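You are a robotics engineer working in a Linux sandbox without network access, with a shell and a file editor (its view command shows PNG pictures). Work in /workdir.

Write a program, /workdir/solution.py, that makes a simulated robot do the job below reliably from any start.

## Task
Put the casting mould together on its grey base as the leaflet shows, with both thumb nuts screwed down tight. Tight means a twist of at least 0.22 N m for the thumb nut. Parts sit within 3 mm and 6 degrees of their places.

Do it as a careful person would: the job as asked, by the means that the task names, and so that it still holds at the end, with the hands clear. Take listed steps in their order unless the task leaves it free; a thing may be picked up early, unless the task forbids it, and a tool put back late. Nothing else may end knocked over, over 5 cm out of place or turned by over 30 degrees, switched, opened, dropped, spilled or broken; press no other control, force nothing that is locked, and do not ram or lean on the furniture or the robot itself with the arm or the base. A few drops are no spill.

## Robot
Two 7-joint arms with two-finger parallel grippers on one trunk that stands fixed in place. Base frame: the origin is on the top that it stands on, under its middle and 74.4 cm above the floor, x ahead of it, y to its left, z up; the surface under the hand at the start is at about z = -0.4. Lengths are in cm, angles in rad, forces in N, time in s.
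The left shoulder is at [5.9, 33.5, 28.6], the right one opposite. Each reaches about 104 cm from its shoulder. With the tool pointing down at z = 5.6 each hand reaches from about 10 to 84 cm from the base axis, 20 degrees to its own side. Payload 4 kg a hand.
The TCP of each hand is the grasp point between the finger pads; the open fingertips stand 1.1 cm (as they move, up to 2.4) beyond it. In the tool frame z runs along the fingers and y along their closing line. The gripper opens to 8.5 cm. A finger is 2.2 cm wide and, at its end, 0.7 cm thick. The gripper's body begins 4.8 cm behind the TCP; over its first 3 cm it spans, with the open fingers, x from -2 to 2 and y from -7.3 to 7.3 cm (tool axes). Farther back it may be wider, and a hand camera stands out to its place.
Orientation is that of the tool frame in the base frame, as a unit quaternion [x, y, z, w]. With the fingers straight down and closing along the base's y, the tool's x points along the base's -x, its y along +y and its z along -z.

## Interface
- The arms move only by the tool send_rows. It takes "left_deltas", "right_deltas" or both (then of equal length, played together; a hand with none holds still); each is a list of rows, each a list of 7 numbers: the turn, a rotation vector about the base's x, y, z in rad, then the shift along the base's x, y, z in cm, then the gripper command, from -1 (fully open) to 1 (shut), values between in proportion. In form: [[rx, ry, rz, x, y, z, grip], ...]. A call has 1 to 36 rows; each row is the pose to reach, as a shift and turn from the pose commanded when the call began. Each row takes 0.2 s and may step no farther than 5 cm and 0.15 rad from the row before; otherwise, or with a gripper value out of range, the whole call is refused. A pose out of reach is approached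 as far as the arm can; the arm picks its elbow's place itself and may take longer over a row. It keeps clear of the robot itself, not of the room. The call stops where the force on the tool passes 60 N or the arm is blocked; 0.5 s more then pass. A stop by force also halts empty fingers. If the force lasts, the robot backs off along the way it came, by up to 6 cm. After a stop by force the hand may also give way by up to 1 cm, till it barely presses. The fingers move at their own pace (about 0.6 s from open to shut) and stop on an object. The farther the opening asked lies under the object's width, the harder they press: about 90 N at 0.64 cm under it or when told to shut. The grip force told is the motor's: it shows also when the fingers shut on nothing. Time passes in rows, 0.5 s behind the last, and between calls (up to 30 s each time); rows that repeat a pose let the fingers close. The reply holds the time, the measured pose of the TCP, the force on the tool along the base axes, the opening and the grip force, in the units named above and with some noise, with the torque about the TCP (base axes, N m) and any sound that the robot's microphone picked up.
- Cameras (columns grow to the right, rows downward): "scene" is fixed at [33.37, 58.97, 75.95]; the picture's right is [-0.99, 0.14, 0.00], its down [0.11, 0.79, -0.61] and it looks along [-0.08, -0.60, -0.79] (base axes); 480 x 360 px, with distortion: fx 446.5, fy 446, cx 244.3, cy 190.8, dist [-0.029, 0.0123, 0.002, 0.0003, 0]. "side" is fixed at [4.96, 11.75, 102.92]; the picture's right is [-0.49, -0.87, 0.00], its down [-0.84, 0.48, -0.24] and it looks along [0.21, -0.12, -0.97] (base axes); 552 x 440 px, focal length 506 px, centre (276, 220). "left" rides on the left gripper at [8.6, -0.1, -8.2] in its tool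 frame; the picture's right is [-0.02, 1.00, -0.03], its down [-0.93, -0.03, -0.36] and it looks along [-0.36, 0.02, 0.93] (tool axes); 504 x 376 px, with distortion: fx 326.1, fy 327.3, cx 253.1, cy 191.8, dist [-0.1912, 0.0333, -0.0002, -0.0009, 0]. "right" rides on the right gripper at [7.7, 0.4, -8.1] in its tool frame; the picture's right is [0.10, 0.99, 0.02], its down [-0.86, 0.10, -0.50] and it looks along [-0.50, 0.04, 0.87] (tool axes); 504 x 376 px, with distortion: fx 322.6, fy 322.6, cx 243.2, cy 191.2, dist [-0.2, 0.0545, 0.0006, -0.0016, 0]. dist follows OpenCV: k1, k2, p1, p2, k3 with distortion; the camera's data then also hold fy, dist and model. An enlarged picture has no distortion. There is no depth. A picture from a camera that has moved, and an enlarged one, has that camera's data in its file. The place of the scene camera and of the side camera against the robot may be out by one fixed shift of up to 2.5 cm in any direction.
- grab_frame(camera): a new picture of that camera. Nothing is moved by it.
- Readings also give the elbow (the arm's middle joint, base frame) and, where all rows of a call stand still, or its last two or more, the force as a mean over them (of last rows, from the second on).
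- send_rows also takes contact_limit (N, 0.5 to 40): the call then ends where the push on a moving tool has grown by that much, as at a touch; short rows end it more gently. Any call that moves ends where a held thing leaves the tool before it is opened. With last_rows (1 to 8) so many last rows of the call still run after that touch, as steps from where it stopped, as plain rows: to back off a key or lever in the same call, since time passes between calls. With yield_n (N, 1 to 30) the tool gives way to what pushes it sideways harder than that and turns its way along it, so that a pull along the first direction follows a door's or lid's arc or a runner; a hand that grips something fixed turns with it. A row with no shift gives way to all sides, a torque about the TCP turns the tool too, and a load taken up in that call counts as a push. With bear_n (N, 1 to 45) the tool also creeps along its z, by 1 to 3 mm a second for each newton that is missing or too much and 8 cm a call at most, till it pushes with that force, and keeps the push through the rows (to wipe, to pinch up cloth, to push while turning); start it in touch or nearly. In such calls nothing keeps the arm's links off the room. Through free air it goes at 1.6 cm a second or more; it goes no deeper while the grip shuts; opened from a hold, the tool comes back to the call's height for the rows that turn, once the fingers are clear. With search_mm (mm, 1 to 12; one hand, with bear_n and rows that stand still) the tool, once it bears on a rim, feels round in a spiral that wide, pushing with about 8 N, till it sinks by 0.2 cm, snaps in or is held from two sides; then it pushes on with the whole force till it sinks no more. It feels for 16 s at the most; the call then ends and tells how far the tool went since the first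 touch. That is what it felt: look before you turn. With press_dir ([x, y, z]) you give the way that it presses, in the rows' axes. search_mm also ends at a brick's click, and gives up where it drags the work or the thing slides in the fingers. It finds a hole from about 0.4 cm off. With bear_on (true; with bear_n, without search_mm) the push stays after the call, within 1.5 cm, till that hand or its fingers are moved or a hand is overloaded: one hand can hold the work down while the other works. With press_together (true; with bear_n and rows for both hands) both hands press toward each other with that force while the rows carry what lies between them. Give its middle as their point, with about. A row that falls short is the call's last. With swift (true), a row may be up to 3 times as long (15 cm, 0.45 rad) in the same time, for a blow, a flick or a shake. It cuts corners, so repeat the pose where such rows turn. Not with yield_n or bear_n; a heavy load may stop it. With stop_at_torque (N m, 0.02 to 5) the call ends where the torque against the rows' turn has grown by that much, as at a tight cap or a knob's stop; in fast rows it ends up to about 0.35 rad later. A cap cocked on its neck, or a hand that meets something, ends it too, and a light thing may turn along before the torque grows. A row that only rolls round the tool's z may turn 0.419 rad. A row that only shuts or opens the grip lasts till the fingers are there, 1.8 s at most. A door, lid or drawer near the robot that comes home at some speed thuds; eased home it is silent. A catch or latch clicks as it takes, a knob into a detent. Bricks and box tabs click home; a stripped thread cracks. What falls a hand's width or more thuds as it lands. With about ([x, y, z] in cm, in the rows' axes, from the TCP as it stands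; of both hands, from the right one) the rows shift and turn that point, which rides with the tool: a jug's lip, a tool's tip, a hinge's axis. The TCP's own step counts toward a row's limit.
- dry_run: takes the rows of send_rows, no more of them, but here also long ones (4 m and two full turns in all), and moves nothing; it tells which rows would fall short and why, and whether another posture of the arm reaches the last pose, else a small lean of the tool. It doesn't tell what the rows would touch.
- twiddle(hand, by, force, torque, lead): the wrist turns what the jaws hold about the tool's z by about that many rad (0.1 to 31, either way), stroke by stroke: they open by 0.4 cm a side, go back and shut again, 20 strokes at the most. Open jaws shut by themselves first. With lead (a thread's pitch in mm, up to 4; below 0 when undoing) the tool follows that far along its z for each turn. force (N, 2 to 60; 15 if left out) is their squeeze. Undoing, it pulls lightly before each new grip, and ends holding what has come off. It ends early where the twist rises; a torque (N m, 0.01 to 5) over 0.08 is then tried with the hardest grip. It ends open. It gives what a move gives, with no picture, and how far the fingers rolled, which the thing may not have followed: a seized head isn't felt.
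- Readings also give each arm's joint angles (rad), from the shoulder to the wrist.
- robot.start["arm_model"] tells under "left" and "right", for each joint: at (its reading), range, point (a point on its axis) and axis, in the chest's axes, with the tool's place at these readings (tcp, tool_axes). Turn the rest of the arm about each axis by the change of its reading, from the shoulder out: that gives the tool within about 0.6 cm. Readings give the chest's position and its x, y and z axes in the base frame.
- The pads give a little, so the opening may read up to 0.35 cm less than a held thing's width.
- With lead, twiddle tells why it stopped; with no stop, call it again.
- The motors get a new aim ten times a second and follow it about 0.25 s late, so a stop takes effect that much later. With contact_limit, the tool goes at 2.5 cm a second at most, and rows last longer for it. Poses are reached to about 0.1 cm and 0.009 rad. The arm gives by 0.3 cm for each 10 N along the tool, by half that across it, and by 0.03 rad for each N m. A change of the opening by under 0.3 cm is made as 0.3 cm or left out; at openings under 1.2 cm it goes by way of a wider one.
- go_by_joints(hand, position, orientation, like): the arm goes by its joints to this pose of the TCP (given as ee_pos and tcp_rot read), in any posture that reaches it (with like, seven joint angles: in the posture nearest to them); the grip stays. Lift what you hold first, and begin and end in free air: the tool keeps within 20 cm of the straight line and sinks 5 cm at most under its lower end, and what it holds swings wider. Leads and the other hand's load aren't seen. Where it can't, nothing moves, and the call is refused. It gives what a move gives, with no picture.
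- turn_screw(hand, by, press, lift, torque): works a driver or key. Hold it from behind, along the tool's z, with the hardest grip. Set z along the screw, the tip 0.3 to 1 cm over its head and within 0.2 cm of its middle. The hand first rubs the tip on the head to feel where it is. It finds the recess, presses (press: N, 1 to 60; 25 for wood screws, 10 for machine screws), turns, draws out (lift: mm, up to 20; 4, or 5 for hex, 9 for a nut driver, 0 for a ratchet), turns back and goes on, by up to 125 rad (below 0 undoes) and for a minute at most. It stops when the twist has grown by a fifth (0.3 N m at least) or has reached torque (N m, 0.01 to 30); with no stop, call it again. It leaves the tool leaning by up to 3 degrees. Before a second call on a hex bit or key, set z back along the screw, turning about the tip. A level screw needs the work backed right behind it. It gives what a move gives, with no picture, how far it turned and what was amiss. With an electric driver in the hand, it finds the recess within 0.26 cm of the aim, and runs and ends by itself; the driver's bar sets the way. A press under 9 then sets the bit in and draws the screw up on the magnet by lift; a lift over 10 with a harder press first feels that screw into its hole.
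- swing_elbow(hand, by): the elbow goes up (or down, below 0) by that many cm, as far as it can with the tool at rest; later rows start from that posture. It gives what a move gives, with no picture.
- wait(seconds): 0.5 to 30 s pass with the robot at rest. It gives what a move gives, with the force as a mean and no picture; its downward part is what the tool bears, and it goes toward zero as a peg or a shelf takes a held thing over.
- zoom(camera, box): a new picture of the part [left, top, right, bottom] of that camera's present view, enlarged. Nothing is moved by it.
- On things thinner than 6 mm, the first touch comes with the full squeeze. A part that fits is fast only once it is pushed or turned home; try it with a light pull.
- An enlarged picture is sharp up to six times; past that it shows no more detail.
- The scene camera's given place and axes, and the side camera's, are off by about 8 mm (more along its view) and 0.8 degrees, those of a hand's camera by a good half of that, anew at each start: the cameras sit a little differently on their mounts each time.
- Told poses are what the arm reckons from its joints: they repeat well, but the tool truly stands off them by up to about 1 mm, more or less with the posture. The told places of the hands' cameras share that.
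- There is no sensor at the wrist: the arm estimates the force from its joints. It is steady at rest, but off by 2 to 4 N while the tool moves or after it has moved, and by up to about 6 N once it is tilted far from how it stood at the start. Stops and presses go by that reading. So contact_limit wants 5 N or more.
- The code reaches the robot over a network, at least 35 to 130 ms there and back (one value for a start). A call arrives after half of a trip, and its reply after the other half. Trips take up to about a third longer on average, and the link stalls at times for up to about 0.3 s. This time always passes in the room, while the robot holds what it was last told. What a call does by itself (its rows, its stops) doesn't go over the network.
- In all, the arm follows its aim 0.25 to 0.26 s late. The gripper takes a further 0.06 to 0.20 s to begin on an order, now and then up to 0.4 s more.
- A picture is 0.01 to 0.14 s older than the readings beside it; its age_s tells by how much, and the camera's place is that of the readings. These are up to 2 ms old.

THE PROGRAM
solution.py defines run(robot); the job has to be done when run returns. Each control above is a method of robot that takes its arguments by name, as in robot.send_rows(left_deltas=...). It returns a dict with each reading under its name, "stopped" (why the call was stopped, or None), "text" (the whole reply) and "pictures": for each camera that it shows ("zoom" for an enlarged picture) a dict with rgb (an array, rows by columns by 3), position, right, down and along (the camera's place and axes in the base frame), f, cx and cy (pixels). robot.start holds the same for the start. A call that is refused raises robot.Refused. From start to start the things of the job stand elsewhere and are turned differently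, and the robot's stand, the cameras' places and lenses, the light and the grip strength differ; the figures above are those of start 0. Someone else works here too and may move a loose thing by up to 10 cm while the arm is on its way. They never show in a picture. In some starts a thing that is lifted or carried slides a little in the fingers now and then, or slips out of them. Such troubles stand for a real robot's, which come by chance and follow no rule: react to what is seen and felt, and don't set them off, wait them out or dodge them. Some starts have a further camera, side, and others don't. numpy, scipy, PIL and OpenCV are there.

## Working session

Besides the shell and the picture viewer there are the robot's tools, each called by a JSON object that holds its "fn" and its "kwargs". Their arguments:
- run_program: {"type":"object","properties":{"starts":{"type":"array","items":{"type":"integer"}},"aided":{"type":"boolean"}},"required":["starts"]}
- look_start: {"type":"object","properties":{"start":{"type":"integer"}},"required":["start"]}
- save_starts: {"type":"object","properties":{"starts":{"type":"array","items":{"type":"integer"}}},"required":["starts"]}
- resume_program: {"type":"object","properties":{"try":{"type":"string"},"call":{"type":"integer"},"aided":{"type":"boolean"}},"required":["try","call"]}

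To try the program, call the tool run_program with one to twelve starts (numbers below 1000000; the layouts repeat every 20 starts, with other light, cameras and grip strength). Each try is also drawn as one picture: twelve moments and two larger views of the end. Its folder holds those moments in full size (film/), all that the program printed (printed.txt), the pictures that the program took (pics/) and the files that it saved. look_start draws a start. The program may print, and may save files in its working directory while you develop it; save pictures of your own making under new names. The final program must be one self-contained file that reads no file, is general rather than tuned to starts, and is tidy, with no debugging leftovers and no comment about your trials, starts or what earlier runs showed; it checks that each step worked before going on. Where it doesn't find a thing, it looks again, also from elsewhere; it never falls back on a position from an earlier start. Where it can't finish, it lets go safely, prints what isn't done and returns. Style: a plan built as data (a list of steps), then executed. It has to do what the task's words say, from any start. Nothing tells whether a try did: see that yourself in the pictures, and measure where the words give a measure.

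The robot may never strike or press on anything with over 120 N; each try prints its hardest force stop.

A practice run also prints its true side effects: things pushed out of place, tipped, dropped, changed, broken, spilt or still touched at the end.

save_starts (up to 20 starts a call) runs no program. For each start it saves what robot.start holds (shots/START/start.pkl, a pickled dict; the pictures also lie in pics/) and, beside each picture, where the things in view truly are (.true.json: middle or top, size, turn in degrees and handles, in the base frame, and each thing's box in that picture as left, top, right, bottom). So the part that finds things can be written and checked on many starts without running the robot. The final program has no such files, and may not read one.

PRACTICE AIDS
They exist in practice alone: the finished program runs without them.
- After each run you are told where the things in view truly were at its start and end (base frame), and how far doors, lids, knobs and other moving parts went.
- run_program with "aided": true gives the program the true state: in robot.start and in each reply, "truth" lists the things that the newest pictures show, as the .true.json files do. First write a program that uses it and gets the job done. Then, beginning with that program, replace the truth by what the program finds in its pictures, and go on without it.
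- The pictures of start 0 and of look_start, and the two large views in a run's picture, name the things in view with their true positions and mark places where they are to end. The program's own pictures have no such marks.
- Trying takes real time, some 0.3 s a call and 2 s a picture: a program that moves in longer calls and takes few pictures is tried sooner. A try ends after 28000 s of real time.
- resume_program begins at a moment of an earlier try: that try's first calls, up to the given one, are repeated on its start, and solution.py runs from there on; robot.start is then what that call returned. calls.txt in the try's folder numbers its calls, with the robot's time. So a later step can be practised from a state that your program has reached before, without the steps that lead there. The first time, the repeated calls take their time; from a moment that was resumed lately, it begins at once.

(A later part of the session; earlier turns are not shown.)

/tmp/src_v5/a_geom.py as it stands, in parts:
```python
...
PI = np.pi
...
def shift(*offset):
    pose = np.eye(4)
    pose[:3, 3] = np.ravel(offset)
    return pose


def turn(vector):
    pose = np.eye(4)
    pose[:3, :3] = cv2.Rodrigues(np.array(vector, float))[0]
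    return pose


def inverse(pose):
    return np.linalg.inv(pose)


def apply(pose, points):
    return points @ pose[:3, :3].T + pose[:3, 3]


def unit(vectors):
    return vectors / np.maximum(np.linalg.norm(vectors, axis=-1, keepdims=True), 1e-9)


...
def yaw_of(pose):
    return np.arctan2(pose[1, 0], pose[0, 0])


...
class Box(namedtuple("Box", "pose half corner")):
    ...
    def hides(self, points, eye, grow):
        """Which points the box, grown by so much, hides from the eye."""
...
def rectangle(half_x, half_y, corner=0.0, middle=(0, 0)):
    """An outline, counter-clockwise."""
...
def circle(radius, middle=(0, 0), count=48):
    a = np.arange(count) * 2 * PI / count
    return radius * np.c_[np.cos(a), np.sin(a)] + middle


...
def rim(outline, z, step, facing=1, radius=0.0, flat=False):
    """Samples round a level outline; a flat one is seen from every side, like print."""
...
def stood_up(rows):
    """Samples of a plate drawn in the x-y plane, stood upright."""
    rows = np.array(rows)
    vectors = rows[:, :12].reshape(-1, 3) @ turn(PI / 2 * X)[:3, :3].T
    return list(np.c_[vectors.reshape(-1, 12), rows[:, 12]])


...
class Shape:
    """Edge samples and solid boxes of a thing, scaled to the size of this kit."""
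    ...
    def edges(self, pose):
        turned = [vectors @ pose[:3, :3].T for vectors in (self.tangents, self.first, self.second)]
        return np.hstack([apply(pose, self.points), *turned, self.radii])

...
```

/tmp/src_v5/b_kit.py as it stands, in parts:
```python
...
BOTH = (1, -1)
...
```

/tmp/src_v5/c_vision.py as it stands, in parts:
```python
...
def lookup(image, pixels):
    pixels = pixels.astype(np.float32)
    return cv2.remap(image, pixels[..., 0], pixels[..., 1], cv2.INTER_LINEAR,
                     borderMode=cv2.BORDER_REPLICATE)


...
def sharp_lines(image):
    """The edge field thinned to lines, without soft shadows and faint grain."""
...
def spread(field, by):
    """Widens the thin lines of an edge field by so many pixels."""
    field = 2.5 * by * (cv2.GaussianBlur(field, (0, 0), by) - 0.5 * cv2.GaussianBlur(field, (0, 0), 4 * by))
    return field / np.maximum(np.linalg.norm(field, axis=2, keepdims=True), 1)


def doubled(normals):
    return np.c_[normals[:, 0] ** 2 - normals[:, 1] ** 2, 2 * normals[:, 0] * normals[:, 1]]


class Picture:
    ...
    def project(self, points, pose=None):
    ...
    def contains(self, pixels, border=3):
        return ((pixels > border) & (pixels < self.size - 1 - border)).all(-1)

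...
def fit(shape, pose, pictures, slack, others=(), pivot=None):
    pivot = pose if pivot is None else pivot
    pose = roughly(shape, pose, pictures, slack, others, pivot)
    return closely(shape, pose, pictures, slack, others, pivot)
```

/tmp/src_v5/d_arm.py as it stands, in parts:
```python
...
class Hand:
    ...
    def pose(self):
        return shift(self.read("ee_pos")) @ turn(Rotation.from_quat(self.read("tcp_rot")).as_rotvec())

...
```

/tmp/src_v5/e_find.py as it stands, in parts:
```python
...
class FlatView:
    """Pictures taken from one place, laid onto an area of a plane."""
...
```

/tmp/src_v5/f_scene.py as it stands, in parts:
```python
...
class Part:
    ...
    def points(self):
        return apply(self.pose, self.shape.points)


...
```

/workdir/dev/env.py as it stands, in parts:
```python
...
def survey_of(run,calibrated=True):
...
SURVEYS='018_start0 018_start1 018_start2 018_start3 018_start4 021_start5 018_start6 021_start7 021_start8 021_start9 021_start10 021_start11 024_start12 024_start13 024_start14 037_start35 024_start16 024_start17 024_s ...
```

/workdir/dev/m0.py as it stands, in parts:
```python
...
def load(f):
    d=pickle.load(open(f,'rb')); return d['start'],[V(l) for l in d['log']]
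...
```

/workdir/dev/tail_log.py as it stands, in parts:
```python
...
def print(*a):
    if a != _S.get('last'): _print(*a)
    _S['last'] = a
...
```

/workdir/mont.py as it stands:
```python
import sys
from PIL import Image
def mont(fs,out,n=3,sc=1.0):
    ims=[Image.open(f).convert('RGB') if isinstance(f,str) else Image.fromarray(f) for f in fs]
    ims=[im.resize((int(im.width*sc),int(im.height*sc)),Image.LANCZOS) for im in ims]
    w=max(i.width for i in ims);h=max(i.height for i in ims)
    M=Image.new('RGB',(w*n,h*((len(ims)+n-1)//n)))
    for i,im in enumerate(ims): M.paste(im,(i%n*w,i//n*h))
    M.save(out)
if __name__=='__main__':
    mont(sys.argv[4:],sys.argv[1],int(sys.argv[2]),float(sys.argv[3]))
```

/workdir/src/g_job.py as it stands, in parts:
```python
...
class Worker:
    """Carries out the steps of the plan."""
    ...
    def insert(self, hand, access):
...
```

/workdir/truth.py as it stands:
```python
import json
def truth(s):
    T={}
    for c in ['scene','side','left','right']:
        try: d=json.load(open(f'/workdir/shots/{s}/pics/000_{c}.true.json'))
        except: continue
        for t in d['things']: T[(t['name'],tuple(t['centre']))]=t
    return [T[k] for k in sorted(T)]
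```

```bash
cd /workdir && cat dev/mock.py; cat build.sh; ls dev/layouts | head -30
```

```text
"""Smoke test: runs the built solution.py on a kinematic stand-in with stubbed vision."""
import os,sys,pickle,time,shutil
os.environ['OMP_NUM_THREADS']=os.environ['OPENBLAS_NUM_THREADS']='1'
sys.path.insert(0,'/workdir'); from truth import truth
import numpy as np
from scipy.spatial.transform import Rotation as Ro
def main(s):
    d=f'/tmp/mock{s}'; shutil.rmtree(d,ignore_errors=True); os.makedirs(d); os.chdir(d)
    G={'__name__':'sol'}; sys.modules['sol']=type(sys)('sol'); exec(compile(open('/workdir/solution.py').read(),'solution.py','exec'),G); g=type('g',(),G)
    class Robot:
        class Refused(Exception): pass
        def __init__(o):
            o.start=pickle.load(open(f'/workdir/shots/{s}/start.pkl','rb')); o.r={k:v for k,v in o.start.items() if k.startswith(('left','right'))}; o.t=0
            o.H={h:G['Hand'](o,h,o.r) for h in G['HANDS']}
        def put(o,h,P,like):
            q,c=o.H[h].chain.postures(P); i=np.abs(q-like).max(1).argmin()
            o.r.update({h+'_ee_pos':P[:3,3].copy(),h+'_tcp_rot':Ro.from_matrix(P[:3,:3]).as_quat(),h+'_joint angles':like if np.abs(q[i]-like).max()<.03 else q[i]})
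        def rep(o,stopped=None,text=''): return dict(o.r,stopped=stopped,text=text,t=o.t)
        def go_by_joints(o,hand,position,orientation,like):
            o.t+=max(2,np.abs(o.H[hand].joints-like).max()/.6); o.put(hand,G['shift'](position)@G['turn'](Ro.from_quat(orientation).as_rotvec()),np.array(like)); return o.rep()
        def send_rows(o,left_deltas=None,right_deltas=None,**k):
            h='left' if left_deltas else 'right'; R=np.array(left_deltas or right_deltas); D=np.diff(np.r_[np.zeros((1,7)),R],axis=0); o.t+=.6+.2*len(R)
            assert len(R)<=36 and np.linalg.norm(D[:,3:6],axis=1).max()<=5 and np.linalg.norm(D[:,:3],axis=1).max()<=.42,R
            P=G['moved'](o.H[h].pose,np.r_[R[-1,3:6],R[-1,:3]]); w=(1-R[-1,6])/2*8.5; old=o.r[h+'_width']; stop=None
            hand=[x for x in W[0].hands if x.name==h][0]
            if 'contact_limit' in k and (hand.load or old<.1 and len(R)<13) and R[-1,5]<0: P[2,3]+=.3; stop='touch'
            if not hand.load or w>old: o.r[h+'_width']=max(w,WID[0]) if w<old and old<8 else w
            o.put(h,P,o.H[h].joints); return o.rep(stop)
        def zoom(o,camera,box):
            C=o.H[camera].pose@o.H[camera].told_mount
            return dict(pictures=dict(zoom=dict(rgb=np.zeros((376,504,3),np.uint8),position=C[:3,3],right=C[:3,0],down=C[:3,1],along=C[:3,2],f=330,cx=252,cy=188)),text='',stopped=None)
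        def twiddle(o,hand,by,torque,**k):
            o.r[hand+'_width']=4.1; o.t+=by*4
            for n in W[0].scene.all_of(G['NUT']):
                if n.seat is not None and G['distance'](n.pose,o.H[hand].pose)<4: n.pose=G['raised'](n.pose,-min(by*.019,W[0].scene.gap_under(n)))
            return dict(o.rep('the twist at the wrist rose to the torque asked for' if torque>.1 else None),**{'fingers rolled':by})
        def wait(o,**k): return o.rep()
    W=[];WID=[0]
    def survey(e):
        sc=e.scene; T=truth(s); b=[t for t in T if t['name']=='mould base'][0]; sh,tu,Z=G['shift'],G['turn'],G['Z']
        k=sc.scale=b['size'][0]/18.52; sc.table=b['foot_top_z'][0]
        sc.base=G['Part'](None,G['Shape'](*G['base_model'](),k),sh(*b['centre'][:2],sc.table+1.8*k)@tu(np.radians(b['yaw'])*Z))
        sc.shapes={K:G['Shape'](*K.model(),k) for K in G['KINDS']}
        f=f'/workdir/dev/layouts/{s%20}.pkl'; L=pickle.load(open(f,'rb')) if os.path.exists(f) else None
        T=T+[dict(name='thumb nut',centre=c,yaw=0) for c in (L['nuts'] if L else [(10,10),(30,-38)])]
        for K in G['KINDS']:
            for t in T:
                if t['name']==K.name:
                    P=sh(*t['centre'][:2],sc.table+sc.shapes[K].half[2]+K.plate*G['RACK_FLOOR']*k)@tu(np.radians(t['yaw'])*Z); sc.parts.append(G['Part'](K,sc.shapes[K],P))
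        PL=[p.pose for p in sc.parts if p.kind.plate]; sc.rack=G['Part'](None,G['Shape'](*G['rack_model'](),k),sh(*np.mean(PL,0)[:2,3],sc.table)@tu(G['yaw_of'](PL[0])*Z))
        if L: sc.furnish(*L['mat'])
        else: sc.furnish(sh(max(p.pose[0,3] for p in sc.parts if p.pose[1,3]>-5)+3,0,sc.table),(min(-41,min(p.pose[1,3] for p in sc.parts)-3),max(p.pose[1,3] for p in sc.parts if p.kind.plate)+6),(3,15))
        if os.environ.get('TWEAK'): exec(os.environ['TWEAK'],G,dict(sc=sc))
    G['Eyes'].survey=survey
    wi=G['Worker'].__init__
    def wi2(o,*a): wi(o,*a); W.append(o)
    G['Worker'].__init__=wi2
    pk=G['Worker'].take
    def pk2(o,gr,*a): WID[0]=gr.width; return pk(o,gr,*a)
    G['Worker'].take=pk2
    hd=G['Worker'].stroke
    def hd2(o,gr,tw):
        WID[0]=gr.width; gr.hand.robot.r[gr.hand.name+'_ft_torque']=[0,0,.3+.02*len(tw)]; r=hd(o,gr,tw); WID[0]=0; return r
    G['Worker'].stroke=hd2
    if os.environ.get('NUTS'):
        def survey2(e):
            survey(e); sc=e.scene
            for p in sc.parts: p.seat=sc.open_seats(p.kind)[0]; p.pose=sc.base.pose@p.seat
        G['Eyes'].survey=survey2
    G['roughly']=lambda shape,pose,*a,**k:pose
    G['closely']=lambda shape,pose,*a,**k:G['Fit'](pose,.9,.9)
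    G['_overlay']=lambda *a:None; G['Eyes'].way_up=lambda *a:0
    t=time.time(); r=Robot(); G['run'](r)
    L=open('log.txt').read().split('\n') if os.path.exists('log.txt') else []
    print(s,'robot %.0fs cpu %.0fs'%(r.t,time.time()-t),'seated',len(W[0].scene.built())-1,' '.join((lambda w:w[2][0]+'NONE' if 'none' in w else w[2][0].strip('G')+w[w.index('cost')-1][0]+w[w.index('tilt')+1].replace('-0','0')+':'+w[w.index('cost')+1][:3])(l.split()) for l in L if 'GRASP' in l or 'SALV' in l or 'BRACE' in l or 'MEET' in l),flush=True)
for s in sys.argv[1:]: main(int(s))
#!/bin/bash
cd /workdir; cat src/*.py "$@" > solution.py
0.pkl
1.pkl
10.pkl
11.pkl
12.pkl
13.pkl
14.pkl
16.pkl
17.pkl
18.pkl
2.pkl
3.pkl
4.pkl
5.pkl
6.pkl
7.pkl
8.pkl
9.pkl
```

```bash
cd /workdir && cat > dev/t27b.py <<'E'
import sys; sys.path.insert(0,'dev')
from env import *
D=pickle.load(open('dev/mats.pkl','rb'))
for run in SURVEYS:
    class R: start=pickle.load(open(f'runs/{run}/start.pkl','rb'))
    w=Worker(R); mat,edges,lf=D[run]; sh=w.hands[1].chain.points[0]
    print(run,'sh',sh[:2].round(1),w.hands[0].chain.points[0][:2].round(1),'far %.1f yaw %.2f edges %.1f %.1f'%(np.linalg.norm(mat[:2,3]),yaw_of(mat),*edges),'shoulder-wall %.1f'%(apply(inverse(mat),sh)[1]-edges[0]+3.2), 'tcp-wall %.1f'%(apply(inverse(mat),w.hands[1].pose[:3,3])[1]-edges[0]+3.2))
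for s in range(40):
    S=pickle.load(open(f'shots/{s}/start.pkl','rb')); print(s,np.round(S['arm_model']['right']['point'][0],1),end='; ')
E
python3 dev/t27b.py
```

```text
018_start0 sh [  6. -33.] [ 6. 33.] far 47.2 yaw -0.01 edges -49.4 37.7 shoulder-wall 19.7 tcp-wall 40.0
018_start1 sh [  6. -33.] [ 6. 33.] far 46.6 yaw 0.21 edges -41.4 45.7 shoulder-wall 11.1 tcp-wall 26.5
018_start2 sh [  6. -33.] [ 6. 33.] far 44.2 yaw -0.02 edges -46.6 41.0 shoulder-wall 16.9 tcp-wall 41.0
018_start3 sh [  6. -33.] [ 6. 33.] far 47.3 yaw 0.19 edges -40.5 46.6 shoulder-wall 10.2 tcp-wall 37.1
018_start4 sh [  6. -33.] [ 6. 33.] far 45.3 yaw 0.14 edges -51.0 36.3 shoulder-wall 20.7 tcp-wall 20.0
021_start5 sh [  6. -33.] [ 6. 33.] far 39.7 yaw -0.04 edges -39.3 47.9 shoulder-wall 9.8 tcp-wall 34.2
018_start6 sh [  6. -33.] [ 6. 33.] far 46.5 yaw 0.13 edges -40.7 45.7 shoulder-wall 10.4 tcp-wall 23.6
021_start7 sh [  6. -33.] [ 6. 33.] far 48.6 yaw 0.06 edges -50.0 36.9 shoulder-wall 19.9 tcp-wall 20.7
021_start8 sh [  6. -33.] [ 6. 33.] far 47.6 yaw -0.01 edges -48.5 38.7 shoulder-wall 18.8 tcp-wall 35.1
021_start9 sh [  6. -33.] [ 6. 33.] far 42.1 yaw 0.05 edges -46.3 40.9 shoulder-wall 16.2 tcp-wall 24.8
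021_start10 sh [  6. -33.] [ 6. 33.] far 44.6 yaw 0.09 edges -43.1 43.0 shoulder-wall 12.9 tcp-wall 35.4
021_start11 sh [  6. -33.] [ 6. 33.] far 44.5 yaw 0.00 edges -43.5 43.5 shoulder-wall 13.7 tcp-wall 21.9
024_start12 sh [  6. -33.] [ 6. 33.] far 42.5 yaw 0.00 edges -43.5 44.0 shoulder-wall 13.7 tcp-wall 33.2
024_start13 sh [  6. -33.] [ 6. 33.] far 44.6 yaw 0.21 edges -46.2 41.0 shoulder-wall 15.9 tcp-wall 19.4
024_start14 sh [  6. -33.] [ 6. 33.] far 44.2 yaw 0.12 edges -47.3 39.9 shoulder-wall 17.1 tcp-wall 29.1
037_start35 sh [  6. -33.] [ 6. 33.] far 40.5 yaw -0.03 edges -41.1 46.1 shoulder-wall 11.5 tcp-wall 41.8
024_start16 sh [  6. -33.] [ 6. 33.] far 45.9 yaw 0.05 edges -39.2 47.9 shoulder-wall 9.2 tcp-wall 20.8
024_start17 sh [  6. -33.] [ 6. 33.] far 45.2 yaw -0.12 edges -41.7 45.6 shoulder-wall 13.0 tcp-wall 33.9
024_start18 sh [  6. -33.] [ 6. 33.] far 44.9 yaw 0.09 edges -50.8 36.2 shoulder-wall 20.6 tcp-wall 49.0
037_start19 sh [  6. -33.] [ 6. 33.] far 47.6 yaw -0.19 edges -41.1 46.1 shoulder-wall 13.0 tcp-wall 14.2
037_start25 sh [  6. -33.] [ 6. 33.] far 39.6 yaw -0.04 edges -39.1 47.7 shoulder-wall 9.6 tcp-wall 31.7
037_start30 sh [  6. -33.] [ 6. 33.] far 44.8 yaw 0.09 edges -43.3 43.0 shoulder-wall 13.1 tcp-wall 35.7
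037_start31 sh [  6. -33.] [ 6. 33.] far 44.5 yaw 0.00 edges -43.5 44.0 shoulder-wall 13.7 tcp-wall 17.3
037_start32 sh [  6. -33.] [ 6. 33.] far 42.5 yaw 0.00 edges -43.5 44.0 shoulder-wall 13.7 tcp-wall 25.5
037_start34 sh [  6. -33.] [ 6. 33.] far 44.2 yaw 0.12 edges -47.3 38.5 shoulder-wall 17.0 tcp-wall 28.2
0 [  6.  -33.  -12.8]; 1 [  6.  -33.  -12.8]; 2 [  6.  -33.  -12.8]; 3 [  6.  -33.  -12.8]; 4 [  6.  -33.  -12.8]; 5 [  6.  -33.  -12.8]; 6 [  6.  -33.  -12.8]; 7 [  6.  -33.  -12.8]; 8 [  6.  -33.  -12.8]; 9 [  6.  -33.  -12.8]; 10 [  6.  -33.  -12.8]; 11 [  6.  -33.  -12.8]; 12 [  6.  -33.  -12.8]; 13 [  6.  -33.  -12.8]; 14 [  6.  -33.  -12.8]; 15 [  6.  -33.  -12.8]; 16 [  6.  -33.  -12.8]; 17 [  6.  -33.  -12.8]; 18 [  6.  -33.  -12.8]; 19 [  6.  -33.  -12.8]; 20 [  6.  -33.  -12.8]; 21 [  6.  -33.  -12.8]; 22 [  6.  -33.  -12.8]; 23 [  6.  -33.  -12.8]; 24 [  6.  -33.  -12.8]; 25 [  6.  -33.  -12.8]; 26 [  6.  -33.  -12.8]; 27 [  6.  -33.  -12.8]; 28 [  6.  -33.  -12.8]; 29 [  6.  -33.  -12.8]; 30 [  6.  -33.  -12.8]; 31 [  6.  -33.  -12.8]; 32 [  6.  -33.  -12.8]; 33 [  6.  -33.  -12.8]; 34 [  6.  -33.  -12.8]; 35 [  6.  -33.  -12.8]; 36 [  6.  -33.  -12.8]; 37 [  6.  -33.  -12.8]; 38 [  6.  -33.  -12.8]; 39 [  6.  -33.  -12.8]; 
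```

```bash
cd /workdir && time python3 dev/tl3.py
```

```text
0 k 1.16 W 41 sup 66 75 78 66 60 64 xyz [ 2.6 -3.1  0.5] yaw -0.02 tilt 0.51 old 3.0 -4.4 t 8.2
2 k 1.20 W 39 sup 68 60 55 55 61 59 xyz [ 4.4  5.6 -0.3] yaw 0.08 tilt 0.46 old 4.5 7.4 t 8.2
4 k 1.33 W 39 sup 61 56 51 52 49 51 xyz [2.9 5.4 0.5] yaw -0.05 tilt 0.54 old 3.5 4.0 t 8.1
6 k 1.21 W 39 sup 65 62 62 57 64 54 xyz [ 2.7 13.7  0.2] yaw 0.01 tilt 0.51 old 3.0 13.3 t 8.1
8 k 1.34 W 40 sup 49 59 54 49 52 55 xyz [0.9 2.6 0.4] yaw 0.01 tilt 0.53 old 1.0 2.5 t 8.3
10 k 1.20 W 41 sup 64 60 66 52 50 52 xyz [ 3.6 16.1 -0.3] yaw 0.09 tilt 0.50 old 3.0 16.9 t 8.5
12 k 1.27 W 44 sup 57 67 61 58 47 70 xyz [1.4 8.2 0.3] yaw 0.02 tilt 0.46 old 1.0 8.5 t 8.1
14 k 1.26 W 43 sup 62 59 60 62 70 61 xyz [-0.3 11.2 -0.2] yaw -0.00 tilt 0.50 old 1.0 8.7 t 8.1
16 k 1.26 W 42 sup 69 65 69 73 63 64 xyz [ 4.8 18.2  0. ] yaw -0.01 tilt 0.50 old 5.0 17.8 t 8.3
18 k 1.27 W 39 sup 56 51 52 54 51 47 xyz [ 2.6 11.8  0.5] yaw 0.06 tilt 0.49 old 4.0 -8.8 t 8.3
17 k 1.21 W 41 sup 57 58 67 64 52 59 xyz [ 3.1 15.9 -0.2] yaw 0.07 tilt 0.47 old 3.0 29.3 t 8.9
real	0m57.568s
user	1m40.086s
sys	0m3.570s
```

```bash
cd /workdir && cat > dev/tl4.py <<'E'
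import sys; sys.path.insert(0,'dev')
from env import *
from multiprocessing import Pool
D=pickle.load(open('dev/mats.pkl','rb'))
def model():
    frames=[(0,0.375,0.5,0.375),(0.238,0.116,0.11,0.087),(0.238,0.117,0.056,0.063)]
    return stood_up([row for x,y,a,b in frames for row in rim(rectangle(a,b)+(x,y),0,0.012,flat=True)]),[]
def one(run):
    w,S,stops=survey_of(run); mat,edges,(foot,mid)=D[run]; pics=list(itertools.chain(*stops[:4])); t=time.time()
    sh=Shape(*model(),41.5); fields=[spread(sharp_lines(p.rgb),8) for p in pics]
    shifts=np.array([(x,y,0) for x in np.arange(-2,9,0.5) for y in np.arange(-20,35,0.5)])@mat[:3,:3].T; R=[]
    for yaw in np.arange(-0.2,0.21,0.04):
        P=mat@turn((yaw-PI/2)*Z)@turn(-0.5*X)
        sc=np.zeros(len(shifts))
        for p,f in zip(pics,fields):
            pts=apply(P,sh.points[::3]); tg=sh.tangents[::3]@P[:3,:3].T
            A=pts[None]+shifts[:,None]; px=p.project(A); d=p.project(A+0.1*tg)-px; n=unit(d[...,::-1]*(1,-1))
            sc+=((lookup(f,px)*doubled(n.reshape(-1,2)).reshape(n.shape)).sum(-1)*p.contains(px,1)).sum(1)
        R.append((sc.max(),shift(shifts[sc.argmax()])@P))
    s0,P=max(R,key=lambda r:r[0]); t=time.time()-t
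    f=fit(sh,P,pics,(1,1,0.1,0.05,0.0,0.04),pivot=shift(P[:3,3])@turn(yaw_of(P)*Z))
    pickle.dump(f.pose,open('/tmp/lf_%s.pkl'%run,'wb'))
    ims=[]
    for st in (stops[0],stops[2],stops[3]):
        v=FlatView(st,f.pose@turn(PI/2*X),0.1,[(-27,-3),(27,35)]); im=np.ascontiguousarray(v.rgb.clip(0,255).astype(np.uint8))
        for q in sh.points: cv2.circle(im,(int((q[0]+27)*10),int((q[2]+3)*10)),1,(255,0,0),-1)
        ims.append(im[::-1])
    return np.hstack(ims)
with Pool(2) as p:
    Image.fromarray(np.vstack(p.map(one,[SURVEYS[int(i)] for i in sys.argv[1:]]))).save('v/lf.png')
E
python3 dev/tl4.py 2 4 14 18
```

```text
(no output)
```

View /workdir/v/lf.png

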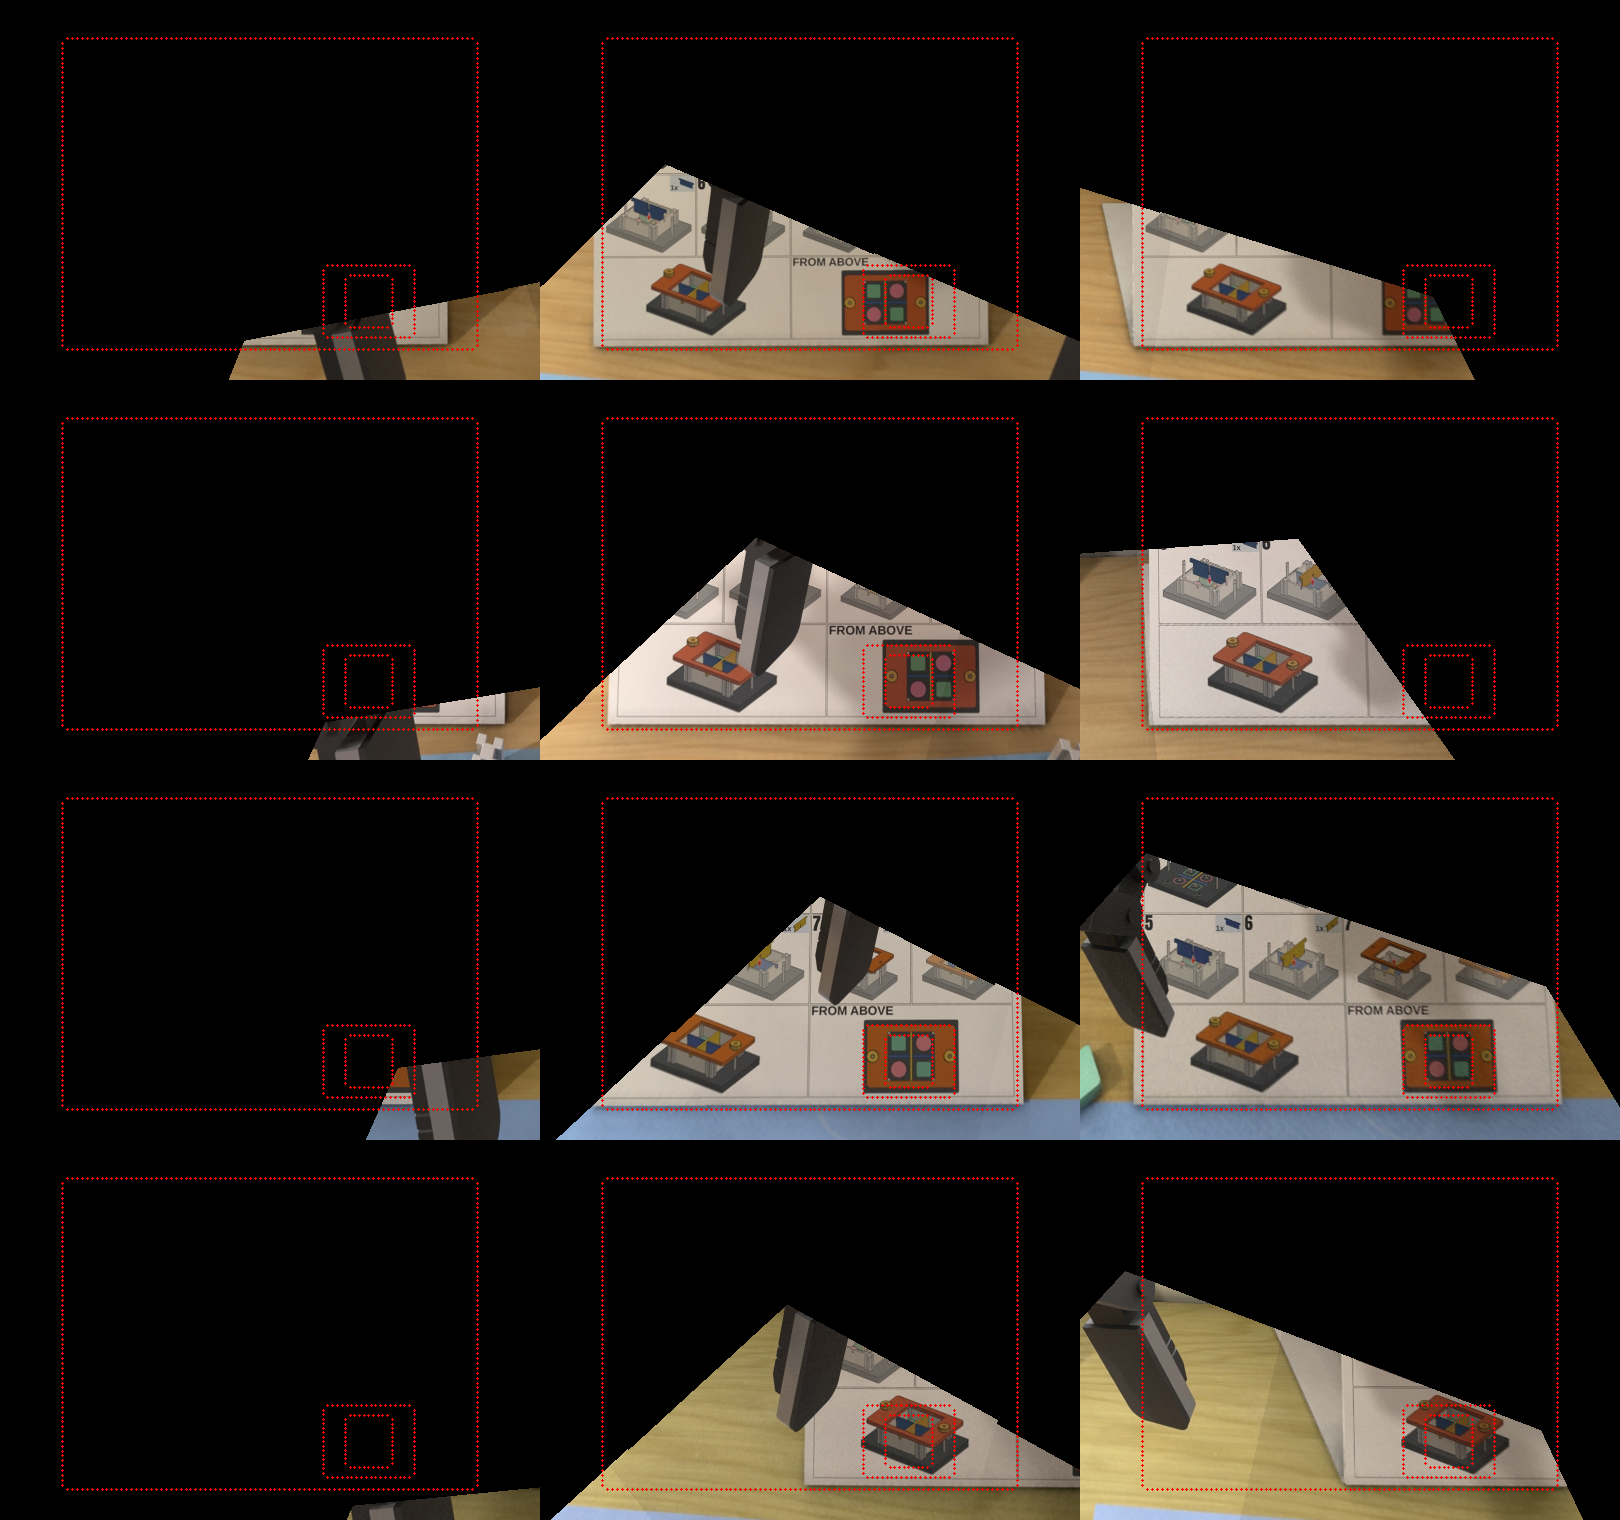

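```bash
cd /workdir && cat > dev/tl5.py <<'E'
import sys; sys.path.insert(0,'dev')
from env import *
from multiprocessing import Pool
D=pickle.load(open('dev/mats.pkl','rb'))
def one(run):
    w,S,stops=survey_of(run); mat,edges,(foot,mid)=D[run]
    V=[]
    for st in stops:
        v=FlatView(st,mat,0.2,[(-4,-45),(12,50)]); 
        clear=v.seen&~np.any([f.hides(v.points.reshape(-1,3),st[0].eye,0.3) for f in st[0].fingers],0).reshape(v.seen.shape)
        V.append(np.where(clear[...,None],v.rgb,np.nan))
    pickle.dump(V,open('/tmp/strip_%s.pkl'%run,'wb'))
    im=np.ascontiguousarray(np.nan_to_num(np.nanmean(V,0)).clip(0,255).astype(np.uint8).transpose(1,0,2)[::-1,::-1])
    cv2.putText(im,run[9:],(2,14),0,.5,(255,0,0),1)
    return np.pad(im,((0,4),(0,4),(0,0)))
import warnings; warnings.simplefilter('ignore')
with Pool(2) as p:
    I=p.map(one,SURVEYS); I+=[I[0]*0]*2
    Image.fromarray(np.vstack([np.hstack(I[i:i+3]) for i in range(0,27,3)])).save('v/lf.png')
E
python3 dev/tl5.py
```

```text
(no output)
```

View /workdir/v/lf.png

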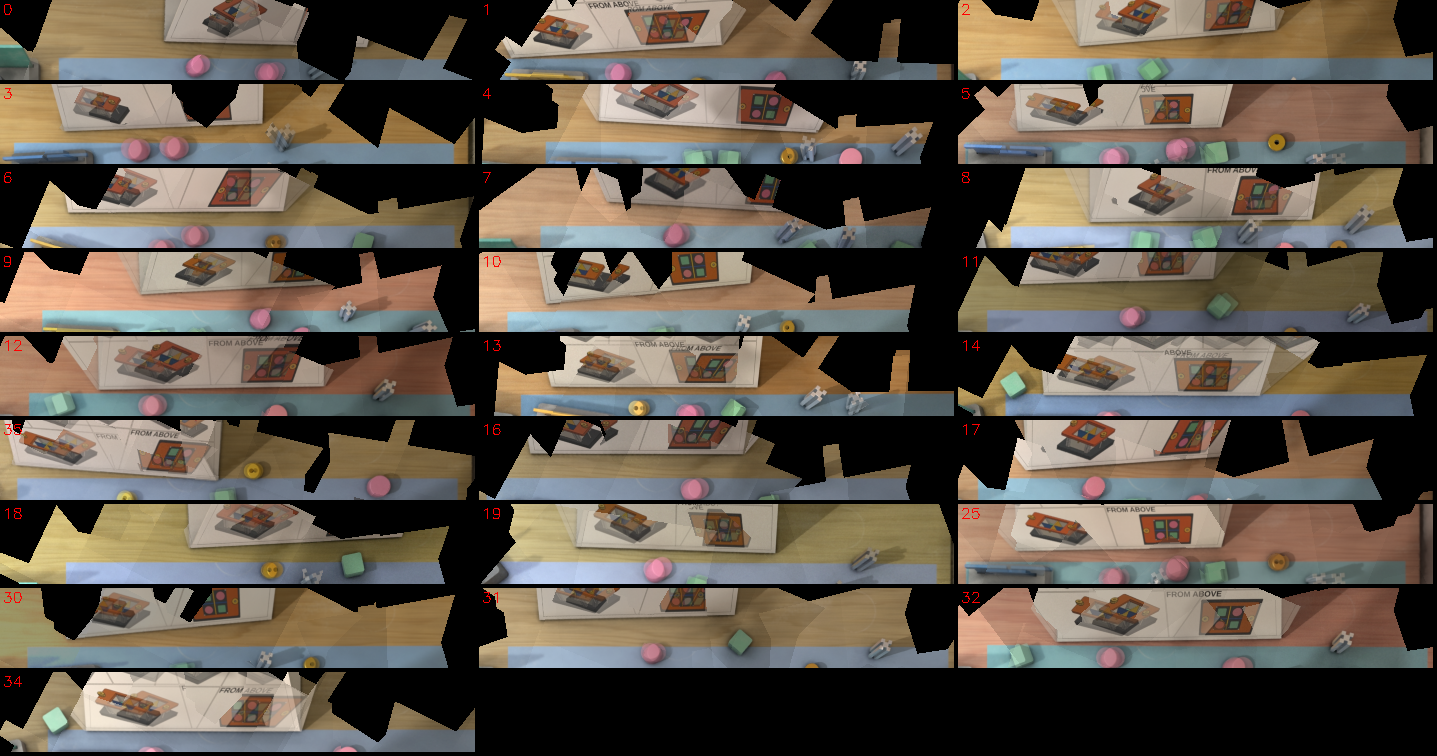

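```bash
cd /workdir && cat > dev/tl6.py <<'E'
import sys; sys.path.insert(0,'dev')
from env import *
from multiprocessing import Pool
D=pickle.load(open('dev/mats.pkl','rb'))
def leaflet_model():
    frames = [rectangle(0.5, 0.375, 0, (0, 0.38)), rectangle(0.11, 0.082, 0, (0.238, 0.116))]
    frames += [rectangle(0.24, 0.105, 0, (0.24 * i, 0.13)) for i in BOTH]
    return stood_up([row for frame in frames for row in rim(frame, 0, 0.025, flat=True)]), []

def spot_leaflet(pictures, mat):
    fields = [spread(sharp_lines(picture.rgb), 6) for picture in pictures]
    def match(width, yaw, xs, ys):
        shape, pose = Shape(*leaflet_model(), width), mat @ turn((yaw - PI / 2) * Z) @ turn(-0.5 * X)
        shifts = np.array([(x, y, 0) for x in xs for y in ys]) @ (mat @ turn(yaw * Z))[:3, :3].T
        edges=shape.edges(pose)
        points, scores = edges[:,:3] + shifts[:, None], 0
        for picture, field in zip(pictures, fields):
            pixels = picture.project(points)
            along = doubled(unit(picture.project(points + 0.1 * edges[:,3:6]) - pixels).reshape(-1,2)).reshape(pixels.shape)
            scores = scores - (((lookup(field, pixels) * along).sum(2) + PEN) * picture.contains(pixels)).sum(1)
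        i=scores.argmax()
        return scores[i], shift(shifts[i]) @ pose, width, yaw, xs[i//len(ys)]
    _,_,_,yaw,x=max((match(42,yaw,np.arange(-3,10,0.5),np.arange(-20,35,1.5)) for yaw in np.arange(-0.18,0.19,0.03)),key=lambda m:m[0])
    R=[match(w,yaw,x+np.array([-.3,0,.3]),np.arange(-20,35,0.3)) for w in np.arange(37,48,0.5)]
    return max(R,key=lambda m:m[0])
PEN=0.2
def one(run):
    w,S,stops=survey_of(run); mat,edges,(foot,mid)=D[run]; pics=list(itertools.chain(*stops[:4])); t=time.time()
    sc,P,W,yaw,x=spot_leaflet(pics,mat); t=time.time()-t
    V=pickle.load(open('/tmp/strip_%s.pkl'%run,'rb'))
    im=np.ascontiguousarray(np.nan_to_num(np.nanmean(V,0)).clip(0,255).astype(np.uint8).transpose(1,0,2)[::-1,::-1])
    for e in apply(inverse(mat)@P,np.array([X*W/2,-X*W/2])): cv2.circle(im,(int((50-e[1])*5),int((12-e[0])*5)),2,(255,0,0),-1)
    cv2.putText(im,run[9:]+' %.0f W %.1f t%.0f'%(sc,W,t),(300,14),0,.5,(0,255,0),1)
    return np.pad(im,((0,4),(0,4),(0,0)))
import warnings; warnings.simplefilter('ignore')
with Pool(2) as p:
    I=p.map(one,SURVEYS); I+=[I[0]*0]*2
    Image.fromarray(np.vstack([np.hstack(I[i:i+3]) for i in range(0,27,3)])).save('v/lf.png')
E
python3 dev/tl6.py
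```

```text
(no output)
```

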